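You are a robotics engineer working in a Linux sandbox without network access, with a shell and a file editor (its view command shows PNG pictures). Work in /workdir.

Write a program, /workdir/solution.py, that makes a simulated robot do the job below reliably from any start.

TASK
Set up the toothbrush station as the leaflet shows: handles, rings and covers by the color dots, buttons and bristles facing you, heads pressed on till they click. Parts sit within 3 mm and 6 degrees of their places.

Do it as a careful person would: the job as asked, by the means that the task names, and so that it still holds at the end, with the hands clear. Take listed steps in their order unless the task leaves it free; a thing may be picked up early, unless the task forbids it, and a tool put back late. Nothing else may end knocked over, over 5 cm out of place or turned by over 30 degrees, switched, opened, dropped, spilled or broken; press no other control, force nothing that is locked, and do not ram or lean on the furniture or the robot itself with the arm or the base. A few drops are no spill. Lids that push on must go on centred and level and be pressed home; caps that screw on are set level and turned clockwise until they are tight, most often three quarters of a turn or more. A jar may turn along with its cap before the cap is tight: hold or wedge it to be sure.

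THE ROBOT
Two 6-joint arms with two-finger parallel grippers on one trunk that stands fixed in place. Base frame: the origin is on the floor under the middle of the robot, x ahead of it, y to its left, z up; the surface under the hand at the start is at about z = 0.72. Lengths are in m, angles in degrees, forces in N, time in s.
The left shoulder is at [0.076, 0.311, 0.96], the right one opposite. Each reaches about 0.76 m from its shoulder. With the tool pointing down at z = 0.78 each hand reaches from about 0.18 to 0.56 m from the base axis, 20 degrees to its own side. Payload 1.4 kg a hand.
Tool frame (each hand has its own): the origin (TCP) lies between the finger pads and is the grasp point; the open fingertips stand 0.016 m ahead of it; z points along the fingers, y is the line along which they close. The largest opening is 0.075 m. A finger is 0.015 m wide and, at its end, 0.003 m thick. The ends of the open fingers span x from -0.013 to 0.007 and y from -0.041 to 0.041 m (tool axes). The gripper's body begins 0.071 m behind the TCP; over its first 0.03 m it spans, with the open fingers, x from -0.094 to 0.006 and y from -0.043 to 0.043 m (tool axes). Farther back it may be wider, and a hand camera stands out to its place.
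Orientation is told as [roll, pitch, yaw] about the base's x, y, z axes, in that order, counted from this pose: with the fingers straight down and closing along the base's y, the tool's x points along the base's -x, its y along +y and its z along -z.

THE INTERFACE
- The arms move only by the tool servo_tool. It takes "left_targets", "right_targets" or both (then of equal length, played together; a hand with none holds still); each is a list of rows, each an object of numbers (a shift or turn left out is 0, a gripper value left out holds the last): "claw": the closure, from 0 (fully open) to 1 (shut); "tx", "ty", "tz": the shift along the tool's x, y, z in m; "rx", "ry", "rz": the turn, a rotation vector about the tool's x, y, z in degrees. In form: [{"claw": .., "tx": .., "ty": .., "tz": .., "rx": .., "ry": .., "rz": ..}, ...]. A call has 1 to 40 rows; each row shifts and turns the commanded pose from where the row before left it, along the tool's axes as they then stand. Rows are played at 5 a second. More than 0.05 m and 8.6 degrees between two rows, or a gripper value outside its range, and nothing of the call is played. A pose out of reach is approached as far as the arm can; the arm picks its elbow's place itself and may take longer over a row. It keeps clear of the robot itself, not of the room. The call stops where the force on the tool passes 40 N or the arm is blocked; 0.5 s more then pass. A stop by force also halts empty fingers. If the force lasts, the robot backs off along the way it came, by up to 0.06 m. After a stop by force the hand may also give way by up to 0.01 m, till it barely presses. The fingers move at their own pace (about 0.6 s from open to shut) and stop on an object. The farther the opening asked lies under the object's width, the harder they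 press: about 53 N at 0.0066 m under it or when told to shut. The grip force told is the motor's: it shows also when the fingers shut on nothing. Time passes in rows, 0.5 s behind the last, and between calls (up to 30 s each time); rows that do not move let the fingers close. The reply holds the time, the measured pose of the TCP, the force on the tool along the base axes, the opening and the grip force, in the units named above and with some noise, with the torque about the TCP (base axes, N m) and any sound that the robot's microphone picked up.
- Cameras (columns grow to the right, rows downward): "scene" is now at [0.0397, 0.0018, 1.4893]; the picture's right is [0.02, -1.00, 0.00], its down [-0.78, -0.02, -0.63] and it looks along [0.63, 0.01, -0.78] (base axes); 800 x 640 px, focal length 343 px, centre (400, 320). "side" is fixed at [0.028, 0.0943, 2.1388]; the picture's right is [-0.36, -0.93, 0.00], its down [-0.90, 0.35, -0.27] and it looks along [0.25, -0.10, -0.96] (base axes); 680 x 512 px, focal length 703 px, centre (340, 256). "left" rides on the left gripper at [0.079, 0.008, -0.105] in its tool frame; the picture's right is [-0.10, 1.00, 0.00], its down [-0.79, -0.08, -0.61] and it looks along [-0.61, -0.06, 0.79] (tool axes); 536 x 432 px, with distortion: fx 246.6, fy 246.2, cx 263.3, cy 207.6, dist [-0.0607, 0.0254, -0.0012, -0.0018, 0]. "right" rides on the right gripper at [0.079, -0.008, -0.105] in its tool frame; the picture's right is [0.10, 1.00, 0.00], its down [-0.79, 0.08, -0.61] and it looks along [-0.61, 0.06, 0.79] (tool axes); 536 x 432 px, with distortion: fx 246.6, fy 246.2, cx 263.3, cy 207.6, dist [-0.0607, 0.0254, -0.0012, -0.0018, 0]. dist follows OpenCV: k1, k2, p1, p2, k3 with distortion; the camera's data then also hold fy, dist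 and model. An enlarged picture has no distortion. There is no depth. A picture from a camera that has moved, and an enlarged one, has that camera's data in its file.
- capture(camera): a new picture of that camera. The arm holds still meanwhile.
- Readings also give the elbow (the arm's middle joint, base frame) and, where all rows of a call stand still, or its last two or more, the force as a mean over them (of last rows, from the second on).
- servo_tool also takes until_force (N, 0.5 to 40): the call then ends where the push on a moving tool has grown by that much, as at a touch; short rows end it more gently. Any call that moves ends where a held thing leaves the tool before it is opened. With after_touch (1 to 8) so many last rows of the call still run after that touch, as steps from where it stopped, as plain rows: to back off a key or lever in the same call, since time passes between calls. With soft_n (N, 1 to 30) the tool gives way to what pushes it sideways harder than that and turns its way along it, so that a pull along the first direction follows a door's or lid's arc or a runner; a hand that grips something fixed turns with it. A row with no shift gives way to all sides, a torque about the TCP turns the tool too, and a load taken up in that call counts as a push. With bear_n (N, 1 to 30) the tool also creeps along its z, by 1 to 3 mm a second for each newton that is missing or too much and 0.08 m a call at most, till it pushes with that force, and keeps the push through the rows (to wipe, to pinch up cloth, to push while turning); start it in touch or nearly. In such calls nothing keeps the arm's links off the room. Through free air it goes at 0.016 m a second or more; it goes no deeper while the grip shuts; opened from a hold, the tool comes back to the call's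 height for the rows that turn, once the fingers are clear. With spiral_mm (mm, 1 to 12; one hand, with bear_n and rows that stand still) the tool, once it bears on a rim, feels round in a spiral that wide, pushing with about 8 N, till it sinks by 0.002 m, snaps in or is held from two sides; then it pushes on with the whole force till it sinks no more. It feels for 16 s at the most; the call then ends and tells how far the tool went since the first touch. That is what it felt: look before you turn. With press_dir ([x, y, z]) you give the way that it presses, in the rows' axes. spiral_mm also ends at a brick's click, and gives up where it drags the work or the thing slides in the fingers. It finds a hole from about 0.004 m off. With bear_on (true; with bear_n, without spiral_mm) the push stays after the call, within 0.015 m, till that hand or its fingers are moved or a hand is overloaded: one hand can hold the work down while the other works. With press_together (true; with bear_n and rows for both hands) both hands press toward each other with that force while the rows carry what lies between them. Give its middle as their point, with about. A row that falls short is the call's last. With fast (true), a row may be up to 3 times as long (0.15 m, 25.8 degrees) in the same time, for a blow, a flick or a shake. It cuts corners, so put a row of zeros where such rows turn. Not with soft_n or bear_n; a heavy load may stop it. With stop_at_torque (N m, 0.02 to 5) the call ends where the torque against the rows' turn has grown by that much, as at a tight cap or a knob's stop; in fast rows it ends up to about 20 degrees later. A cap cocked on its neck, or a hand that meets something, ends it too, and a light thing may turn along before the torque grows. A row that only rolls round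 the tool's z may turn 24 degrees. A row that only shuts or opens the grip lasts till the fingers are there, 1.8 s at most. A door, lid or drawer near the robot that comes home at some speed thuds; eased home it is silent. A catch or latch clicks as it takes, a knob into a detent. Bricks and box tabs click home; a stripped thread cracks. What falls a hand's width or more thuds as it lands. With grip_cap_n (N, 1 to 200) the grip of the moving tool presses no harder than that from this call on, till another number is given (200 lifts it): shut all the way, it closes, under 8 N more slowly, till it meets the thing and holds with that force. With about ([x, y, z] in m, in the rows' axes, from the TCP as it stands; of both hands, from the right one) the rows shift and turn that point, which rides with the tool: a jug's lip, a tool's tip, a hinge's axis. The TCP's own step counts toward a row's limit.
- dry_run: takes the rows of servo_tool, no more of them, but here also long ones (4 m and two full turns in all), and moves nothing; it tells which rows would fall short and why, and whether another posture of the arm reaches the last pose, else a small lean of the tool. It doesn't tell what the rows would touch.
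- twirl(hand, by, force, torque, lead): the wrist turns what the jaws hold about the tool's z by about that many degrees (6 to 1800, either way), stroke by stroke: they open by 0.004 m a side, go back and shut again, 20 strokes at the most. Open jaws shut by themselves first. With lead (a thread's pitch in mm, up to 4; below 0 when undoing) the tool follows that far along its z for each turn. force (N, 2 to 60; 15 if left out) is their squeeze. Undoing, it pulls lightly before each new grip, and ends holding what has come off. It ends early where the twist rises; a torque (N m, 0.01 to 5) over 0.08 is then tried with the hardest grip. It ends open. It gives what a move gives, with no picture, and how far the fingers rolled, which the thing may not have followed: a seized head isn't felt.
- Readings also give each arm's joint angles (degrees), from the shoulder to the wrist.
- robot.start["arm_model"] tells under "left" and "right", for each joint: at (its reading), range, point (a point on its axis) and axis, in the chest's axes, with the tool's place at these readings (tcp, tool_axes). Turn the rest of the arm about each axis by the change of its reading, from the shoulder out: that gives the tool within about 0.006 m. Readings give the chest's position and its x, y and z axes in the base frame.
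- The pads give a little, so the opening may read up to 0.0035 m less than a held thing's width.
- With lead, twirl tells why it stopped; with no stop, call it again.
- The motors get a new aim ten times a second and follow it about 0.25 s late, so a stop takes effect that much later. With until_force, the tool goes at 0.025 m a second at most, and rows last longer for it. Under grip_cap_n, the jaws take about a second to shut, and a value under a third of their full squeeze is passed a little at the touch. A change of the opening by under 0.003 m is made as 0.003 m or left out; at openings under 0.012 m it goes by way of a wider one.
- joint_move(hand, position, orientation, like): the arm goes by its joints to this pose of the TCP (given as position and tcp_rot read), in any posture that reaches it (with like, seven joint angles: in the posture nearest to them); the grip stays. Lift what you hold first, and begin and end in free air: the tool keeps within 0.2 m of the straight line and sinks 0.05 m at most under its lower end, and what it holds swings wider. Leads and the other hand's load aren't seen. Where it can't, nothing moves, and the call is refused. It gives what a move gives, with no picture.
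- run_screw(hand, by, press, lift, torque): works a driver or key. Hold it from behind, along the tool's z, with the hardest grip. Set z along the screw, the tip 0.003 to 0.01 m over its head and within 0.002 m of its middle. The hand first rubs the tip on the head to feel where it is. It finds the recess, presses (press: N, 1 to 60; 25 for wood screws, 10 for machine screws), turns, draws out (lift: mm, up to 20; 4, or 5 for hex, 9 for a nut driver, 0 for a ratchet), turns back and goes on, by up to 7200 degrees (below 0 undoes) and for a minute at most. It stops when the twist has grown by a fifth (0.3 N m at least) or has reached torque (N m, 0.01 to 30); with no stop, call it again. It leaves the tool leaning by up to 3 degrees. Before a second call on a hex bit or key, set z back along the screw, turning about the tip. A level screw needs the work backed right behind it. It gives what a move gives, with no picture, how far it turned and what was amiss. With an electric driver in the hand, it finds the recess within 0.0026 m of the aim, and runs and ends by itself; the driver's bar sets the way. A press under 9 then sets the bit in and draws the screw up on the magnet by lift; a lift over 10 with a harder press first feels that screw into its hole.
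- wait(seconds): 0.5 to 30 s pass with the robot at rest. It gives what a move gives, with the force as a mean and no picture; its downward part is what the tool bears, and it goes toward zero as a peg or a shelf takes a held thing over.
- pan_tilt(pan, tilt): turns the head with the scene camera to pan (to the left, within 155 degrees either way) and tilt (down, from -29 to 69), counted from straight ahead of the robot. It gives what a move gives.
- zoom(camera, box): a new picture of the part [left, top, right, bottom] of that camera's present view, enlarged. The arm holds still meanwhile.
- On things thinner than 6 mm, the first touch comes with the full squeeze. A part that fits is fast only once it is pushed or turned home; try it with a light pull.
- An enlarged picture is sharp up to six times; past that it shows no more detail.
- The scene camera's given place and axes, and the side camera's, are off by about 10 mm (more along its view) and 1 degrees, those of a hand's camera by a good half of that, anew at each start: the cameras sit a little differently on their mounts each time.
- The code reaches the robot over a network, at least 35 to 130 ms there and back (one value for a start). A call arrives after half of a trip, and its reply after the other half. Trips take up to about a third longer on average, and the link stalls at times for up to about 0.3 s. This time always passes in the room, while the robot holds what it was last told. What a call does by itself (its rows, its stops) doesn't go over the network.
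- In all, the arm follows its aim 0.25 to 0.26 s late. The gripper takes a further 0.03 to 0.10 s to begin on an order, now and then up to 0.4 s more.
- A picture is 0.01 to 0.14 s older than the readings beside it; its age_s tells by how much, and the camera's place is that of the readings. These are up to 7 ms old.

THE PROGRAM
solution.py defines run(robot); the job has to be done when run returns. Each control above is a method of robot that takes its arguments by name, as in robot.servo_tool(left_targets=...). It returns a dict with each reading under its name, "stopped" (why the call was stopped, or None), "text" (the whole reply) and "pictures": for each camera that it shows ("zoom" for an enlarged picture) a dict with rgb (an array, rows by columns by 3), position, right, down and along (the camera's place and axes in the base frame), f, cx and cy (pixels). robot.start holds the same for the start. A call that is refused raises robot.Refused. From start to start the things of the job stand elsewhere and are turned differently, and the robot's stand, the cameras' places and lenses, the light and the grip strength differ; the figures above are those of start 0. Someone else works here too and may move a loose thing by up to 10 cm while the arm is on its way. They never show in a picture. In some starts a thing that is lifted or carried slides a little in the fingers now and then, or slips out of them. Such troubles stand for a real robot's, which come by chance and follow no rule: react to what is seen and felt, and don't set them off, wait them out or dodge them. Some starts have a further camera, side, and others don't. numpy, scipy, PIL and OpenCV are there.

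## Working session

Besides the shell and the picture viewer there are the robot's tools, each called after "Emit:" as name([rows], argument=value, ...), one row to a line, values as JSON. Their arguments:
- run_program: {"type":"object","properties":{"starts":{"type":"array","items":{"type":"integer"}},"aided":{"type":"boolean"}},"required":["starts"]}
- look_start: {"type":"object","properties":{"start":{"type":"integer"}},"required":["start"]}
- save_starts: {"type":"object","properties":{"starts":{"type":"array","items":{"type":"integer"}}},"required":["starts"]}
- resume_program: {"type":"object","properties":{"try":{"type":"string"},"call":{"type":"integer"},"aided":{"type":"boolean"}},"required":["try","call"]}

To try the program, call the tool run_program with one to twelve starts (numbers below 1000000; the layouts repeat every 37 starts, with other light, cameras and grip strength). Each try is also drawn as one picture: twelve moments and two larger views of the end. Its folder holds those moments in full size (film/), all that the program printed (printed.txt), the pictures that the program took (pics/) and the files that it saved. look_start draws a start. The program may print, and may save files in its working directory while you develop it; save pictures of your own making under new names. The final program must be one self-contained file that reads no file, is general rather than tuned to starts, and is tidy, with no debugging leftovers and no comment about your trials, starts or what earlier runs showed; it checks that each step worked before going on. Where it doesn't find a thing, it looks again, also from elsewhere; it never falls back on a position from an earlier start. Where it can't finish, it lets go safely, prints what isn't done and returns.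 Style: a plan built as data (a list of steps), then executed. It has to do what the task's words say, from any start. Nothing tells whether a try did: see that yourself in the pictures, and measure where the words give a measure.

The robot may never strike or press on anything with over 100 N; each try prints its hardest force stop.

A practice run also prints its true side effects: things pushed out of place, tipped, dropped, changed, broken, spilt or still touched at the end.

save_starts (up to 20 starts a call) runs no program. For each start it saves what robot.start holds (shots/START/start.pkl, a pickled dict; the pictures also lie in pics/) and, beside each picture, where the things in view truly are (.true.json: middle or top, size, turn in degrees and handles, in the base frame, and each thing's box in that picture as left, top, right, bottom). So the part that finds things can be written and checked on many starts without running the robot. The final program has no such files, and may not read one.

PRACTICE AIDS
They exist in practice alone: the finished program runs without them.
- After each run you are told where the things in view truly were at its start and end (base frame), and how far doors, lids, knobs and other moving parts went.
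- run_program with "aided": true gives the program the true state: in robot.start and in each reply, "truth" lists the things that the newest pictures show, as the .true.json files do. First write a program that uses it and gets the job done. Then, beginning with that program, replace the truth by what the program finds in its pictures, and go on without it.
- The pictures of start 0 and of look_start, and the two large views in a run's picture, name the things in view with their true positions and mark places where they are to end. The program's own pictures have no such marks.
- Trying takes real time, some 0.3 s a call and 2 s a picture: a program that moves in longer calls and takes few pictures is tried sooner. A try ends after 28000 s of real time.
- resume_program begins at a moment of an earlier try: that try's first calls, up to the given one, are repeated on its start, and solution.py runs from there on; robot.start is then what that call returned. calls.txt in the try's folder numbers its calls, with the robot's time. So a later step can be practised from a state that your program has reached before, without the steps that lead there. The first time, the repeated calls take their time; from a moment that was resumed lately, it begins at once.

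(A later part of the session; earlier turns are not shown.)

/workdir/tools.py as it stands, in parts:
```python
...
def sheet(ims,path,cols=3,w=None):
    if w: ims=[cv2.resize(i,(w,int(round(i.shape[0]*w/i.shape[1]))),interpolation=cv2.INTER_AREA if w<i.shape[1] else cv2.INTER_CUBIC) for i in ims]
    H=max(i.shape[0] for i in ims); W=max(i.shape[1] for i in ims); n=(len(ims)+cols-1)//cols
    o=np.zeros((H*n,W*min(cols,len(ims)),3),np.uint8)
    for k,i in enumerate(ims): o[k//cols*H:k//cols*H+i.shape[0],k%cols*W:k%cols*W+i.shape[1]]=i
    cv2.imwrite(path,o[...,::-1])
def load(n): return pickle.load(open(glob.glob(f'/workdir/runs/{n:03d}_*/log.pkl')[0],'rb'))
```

View /workdir/tmp/leaf.png

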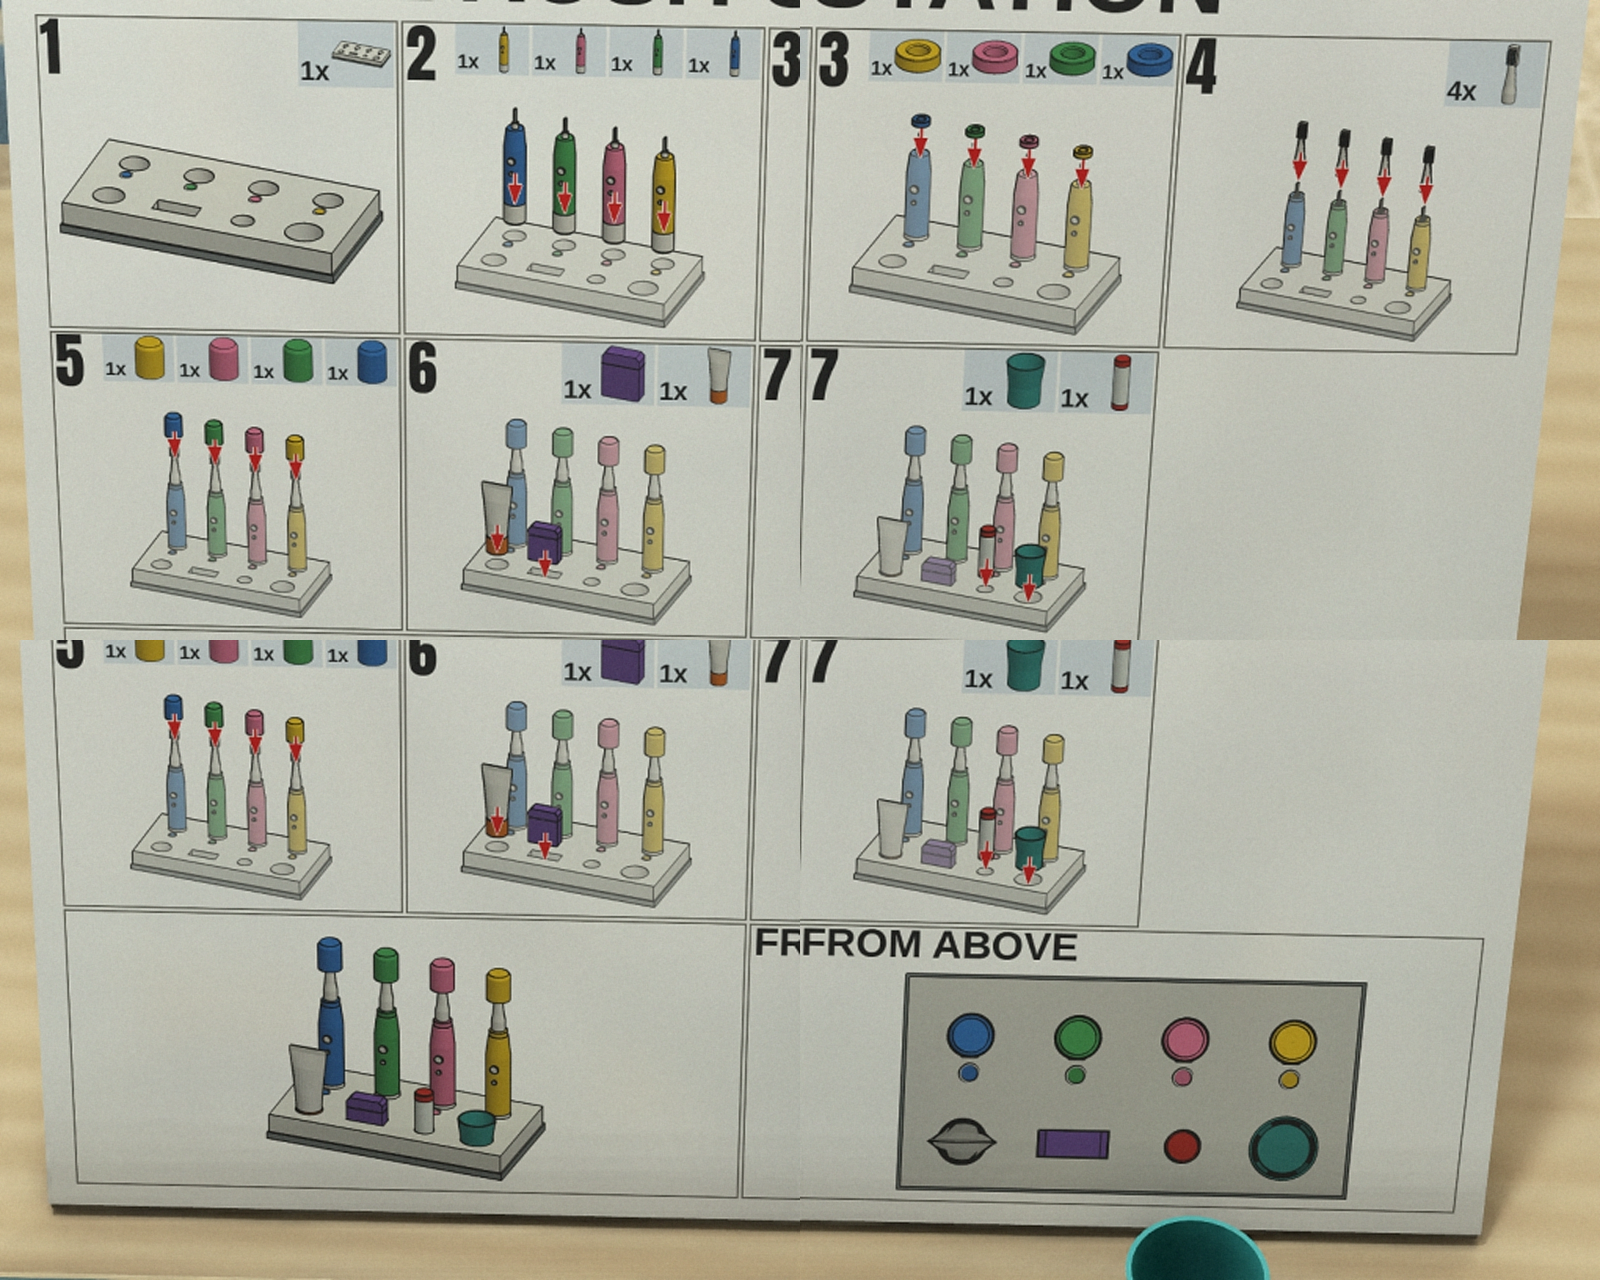

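View /workdir/tmp/a.png

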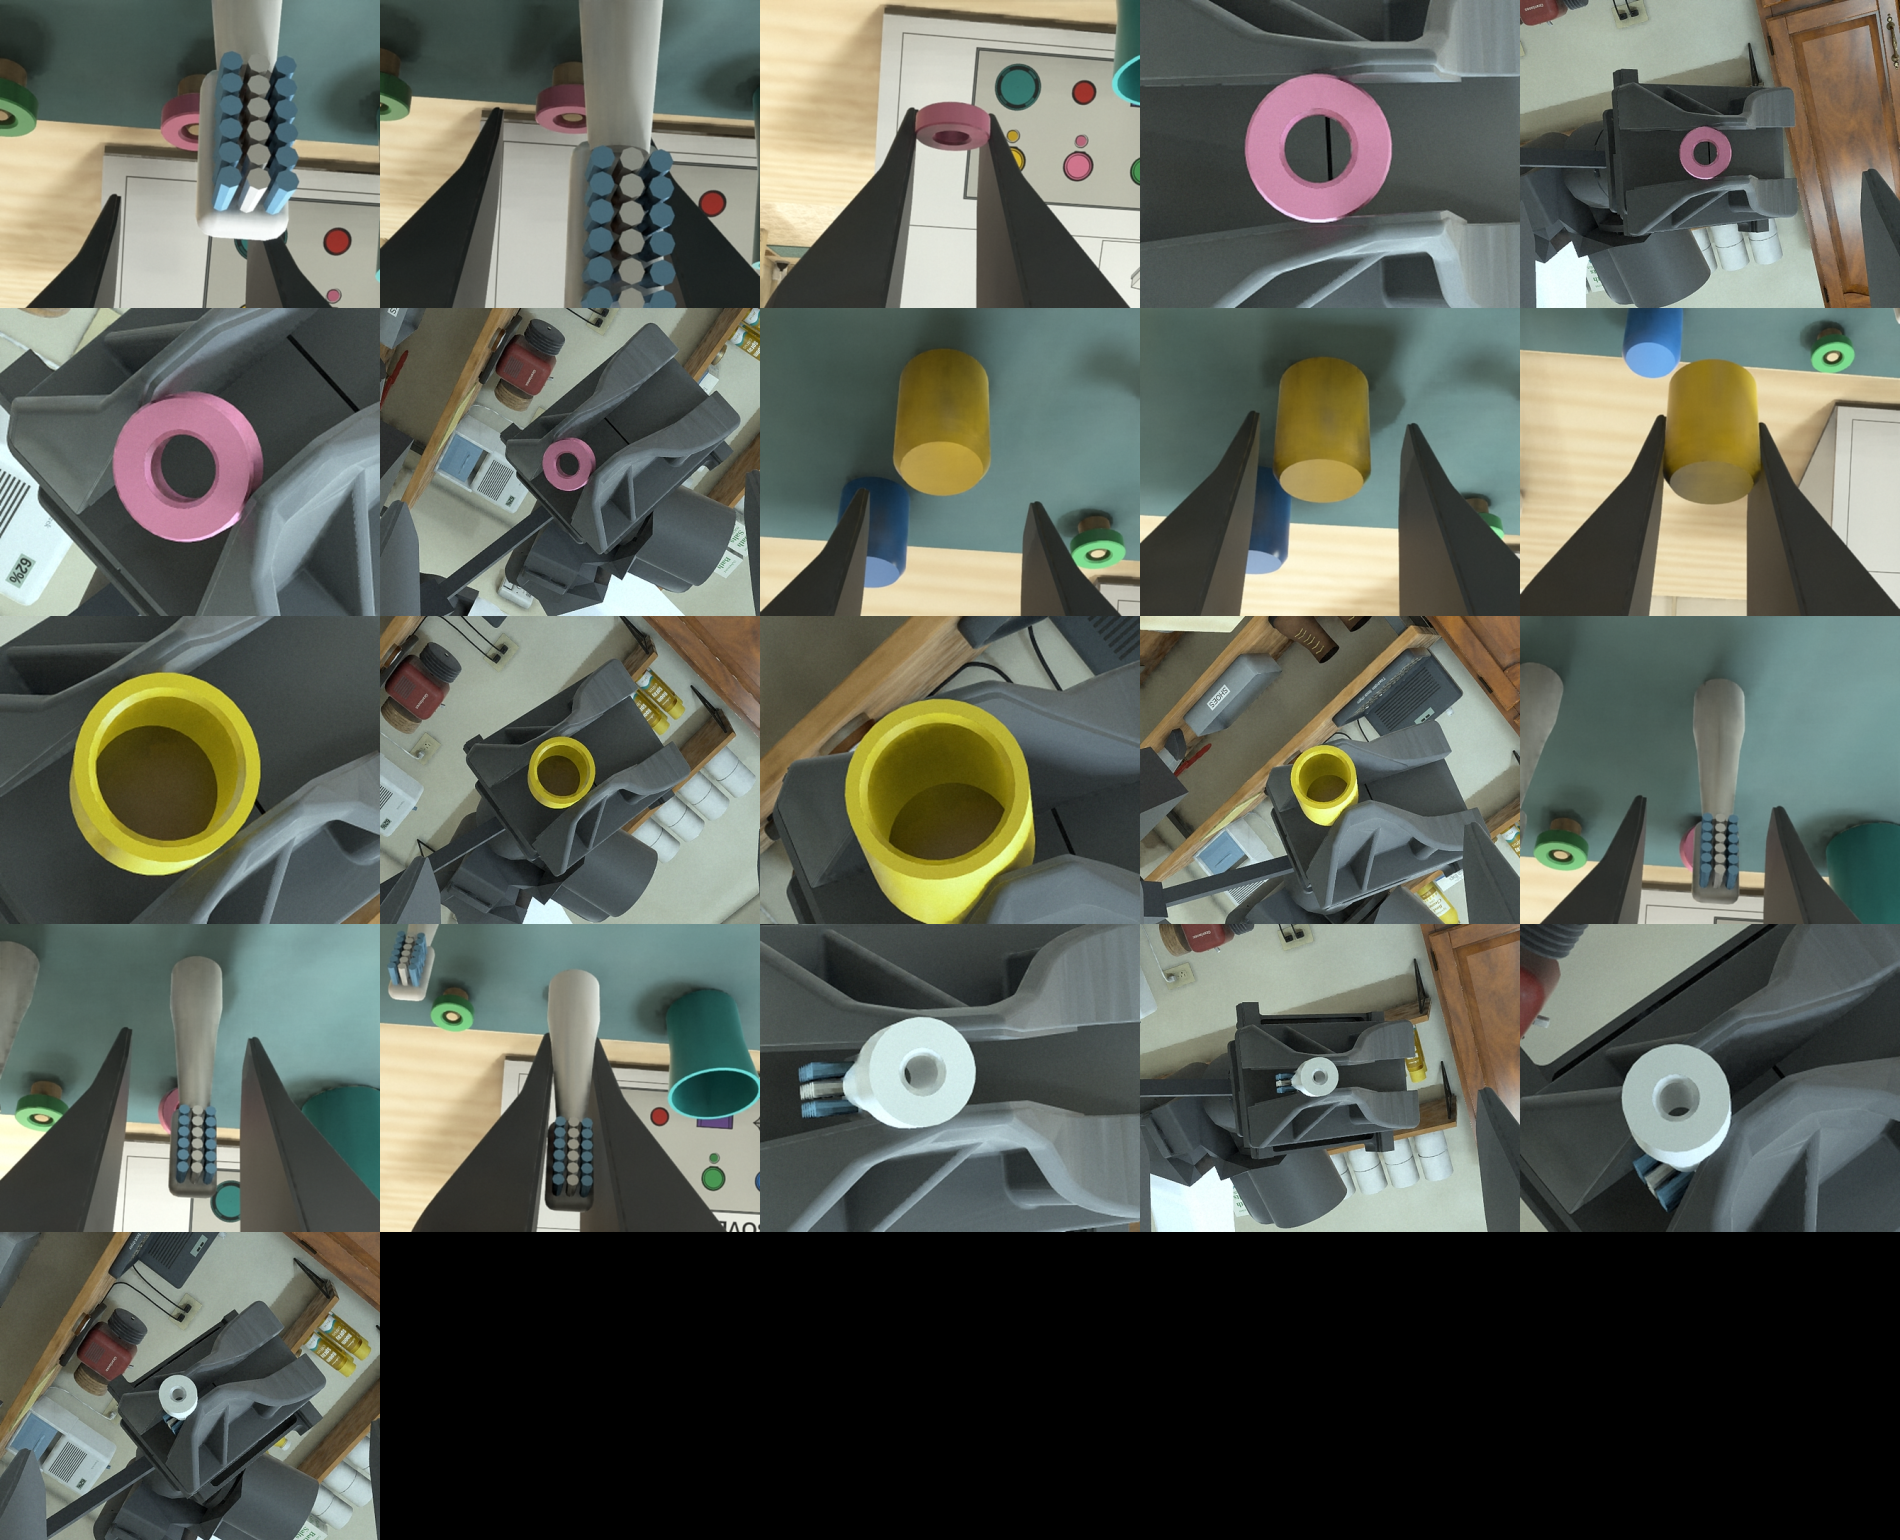

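View /workdir/tmp/b.png

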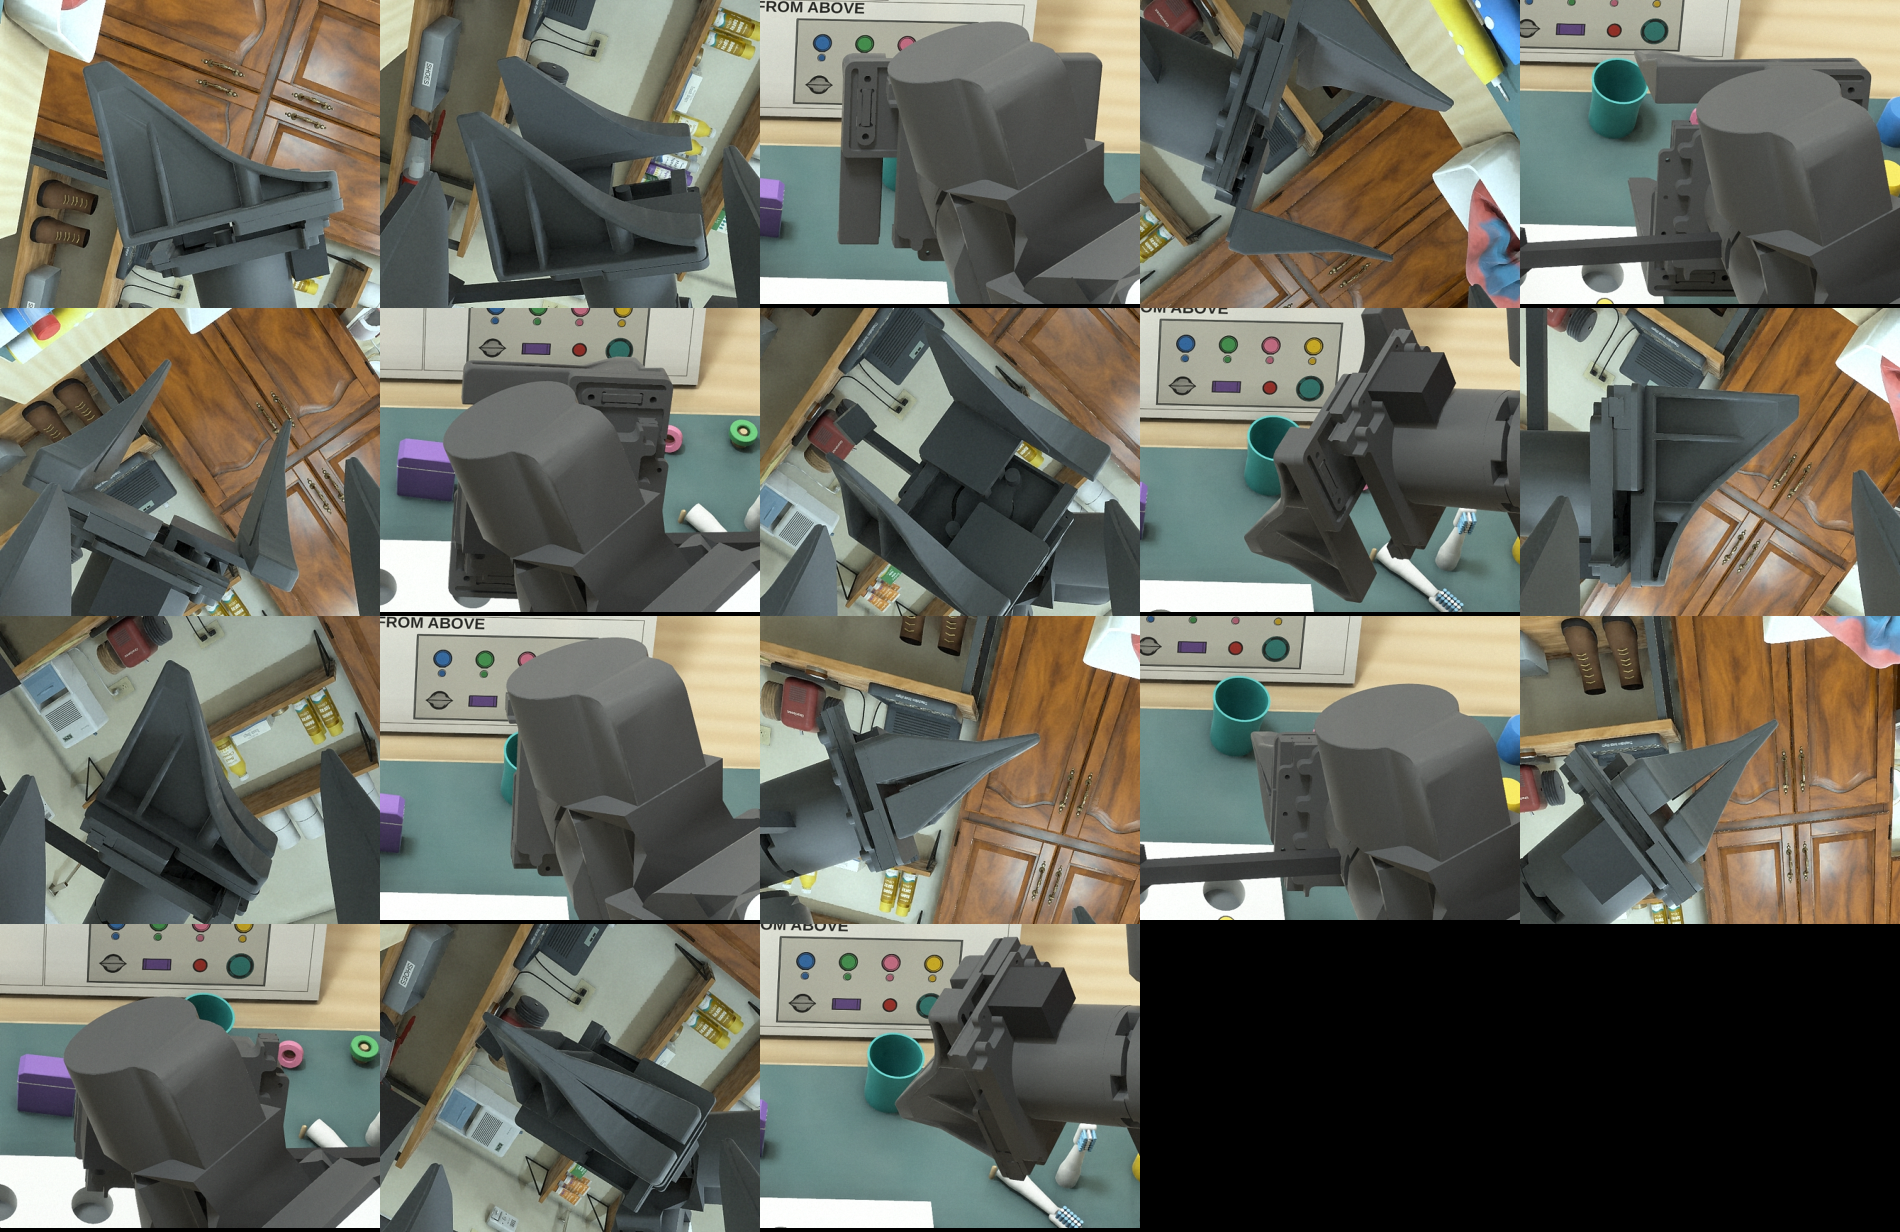

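```bash
cd /workdir && df -h . | tail -1; du -sh runs/*
cat > tmp/a.py <<'E'
import sys; sys.path.insert(0,'/workdir')
from cal0 import *; from tools import *
np.set_printoptions(suppress=True,precision=4,linewidth=200)
L=load(8)
for i in (4,5,6,7): p=L[i]['pic']; print({k:(np.array(v) if k!='rgb' else v.shape) for k,v in p.items()})
L4=load(4); p=[l for l in L4 if l['tag']=='calz'][0]['pic']; print({k:(np.array(v) if k!='rgb' else v.shape) for k,v in p.items()})
sheet([L[i]['pic']['rgb'] for i in (1,56,57,59,61,65,66,68,70)],'tmp/a.png',3,640)
sheet([L[i]['pic']['rgb'] for i in (5,6,7,8,10,15,16,20,22,23,25,26,28,29,31,33,34)],'tmp/b.png',4,480)
E
python tmp/a.py; head -c 1500 runs/008_start0/calls.txt; ls runs/008_start0/pics | head
```

```text
/dev/vda        252G  2.1G   80G   3% /
13M	runs/001_start0
8.5M	runs/003_start0
115M	runs/004_start0
230M	runs/005_start0
58M	runs/006_start0
56M	runs/006_start3
53M	runs/006_start8
16M	runs/007_start0
89M	runs/008_start0
{'position': array([ 0.3433, -0.2082,  0.8643]), 'right': array([0.0213, 0.9986, 0.0494]), 'down': array([-0.0706, -0.0478,  0.9963]), 'along': array([ 0.9973, -0.0247,  0.0695]), 'f': array(246.6), 'cx': array(263.3), 'cy': array(207.6), 'fy': array(246.2), 'dist': array([-0.0607,  0.0254, -0.0012, -0.0018,  0.    ]), 'model': array('radial', dtype='<U6'), 'age_s': array(0.11), 'rgb': (432, 536, 3)}
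{'position': array([ 0.3433, -0.2082,  0.8643]), 'right': array([0.0213, 0.9986, 0.0495]), 'down': array([-0.0709, -0.0478,  0.9963]), 'along': array([ 0.9972, -0.0247,  0.0698]), 'f': array(760.2), 'cx': array(190.5), 'cy': array(625.3), 'age_s': array(0.137), 'rgb': (434, 536, 3)}
{'position': array([ 0.3434, -0.2082,  0.8643]), 'right': array([0.0213, 0.9986, 0.0496]), 'down': array([-0.071 , -0.0479,  0.9963]), 'along': array([ 0.9972, -0.0247,  0.0699]), 'f': array(2100.), 'cx': array(567.), 'cy': array(1289.1), 'age_s': array(0.12), 'rgb': (434, 536, 3)}
{'position': array([ 0.3434, -0.2082,  0.8643]), 'right': array([0.0213, 0.9986, 0.0496]), 'down': array([-0.0711, -0.0479,  0.9963]), 'along': array([ 0.9972, -0.0247,  0.07  ]), 'f': array(1321.4), 'cx': array(970.4), 'cy': array(1083.7), 'age_s': array(0.136), 'rgb': (434, 536, 3)}
{'position': array([0.1944, 0.2682, 1.1238]), 'right': array([0.994 , 0.0712, 0.0835]), 'down': array([-0.0204, -0.6279,  0.778 ]), 'along': array([ 0.1078, -0.7751, -0.6226]), 'f': array(683.6), 'cx': array(40.9), 'cy': array(375.5), 'age_s': array(0.137), 'rgb': (434, 536, 3)}
1 0.8 s servo_tool
2 4.0 s servo_tool
3 5.6 s servo_tool
4 5.6 s capture
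5 5.7 s zoom
6 5.7 s zoom
7 5.8 s zoom
8 5.8 s zoom
9 7.2 s servo_tool
10 11.2 s servo_tool
11 12.5 s servo_tool
12 12.6 s capture
13 12.6 s zoom
14 12.7 s zoom
15 12.7 s zoom
16 12.8 s zoom
17 14.2 s servo_tool
18 18.6 s servo_tool
19 18.6 s capture
20 18.7 s zoom
21 18.7 s zoom
22 18.8 s zoom
23 18.8 s zoom
24 22.6 s servo_tool
25 24.0 s servo_tool
26 24.0 s capture
27 24.1 s zoom
28 24.1 s zoom
29 24.2 s zoom
30 24.2 s zoom
31 25.8 s servo_tool
32 29.6 s servo_tool
33 29.6 s capture
34 29.7 s zoom
35 29.7 s zoom
36 32.5 s servo_tool
37 33.8 s servo_tool
38 33.9 s capture
39 33.9 s zoom
40 34.0 s zoom
41 35.1 s servo_tool
42 37.5 s servo_tool
43 38.9 s servo_tool
44 38.9 s capture
45 39.0 s zoom
46 40.1 s servo_tool
47 43.3 s servo_tool
48 44.9 s servo_tool
49 44.9 s capture
50 44.9 s zoom
51 45.0 s zoom
52 46.2 s servo_tool
53 48.1 s servo_tool
54 49.3 s servo_tool
55 50.2 s servo_tool
56 51.0 s servo_tool
57 52.5 s servo_tool
58 54.1 s servo_tool
59 55.1 s servo_tool
60 55.8 s servo_tool
61 56.6 s servo_tool
62 56.6 s zoom
63 57.8 s servo_tool
64 58.5 s servo_tool
65 58.6 s zoom
66 60.5 s servo_tool
67 63.1 s servo_tool
68 63.1 s zoom
69 64.7 s servo_tool
70 68.7 s servo_tool
71 69.8 s servo_tool
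72 72.0 s servo_tool
73 76.6 s servo_tool
74 76.6 s zoom
75 76.7 s zoom
76 80.9 s servo_tool
77 86.6 s servo_tool
78 86.7 s zoom
79 86.7 s zoom
80 87.7 s servo_tool
81 90.9 s servo_tool
82 92.0 s servo_tool
000_left.json
000_left.png
000_right.json
000_right.png
000_scene.json
000_scene.png
000_side.json
000_side.png
005_right.json
005_right.png
```

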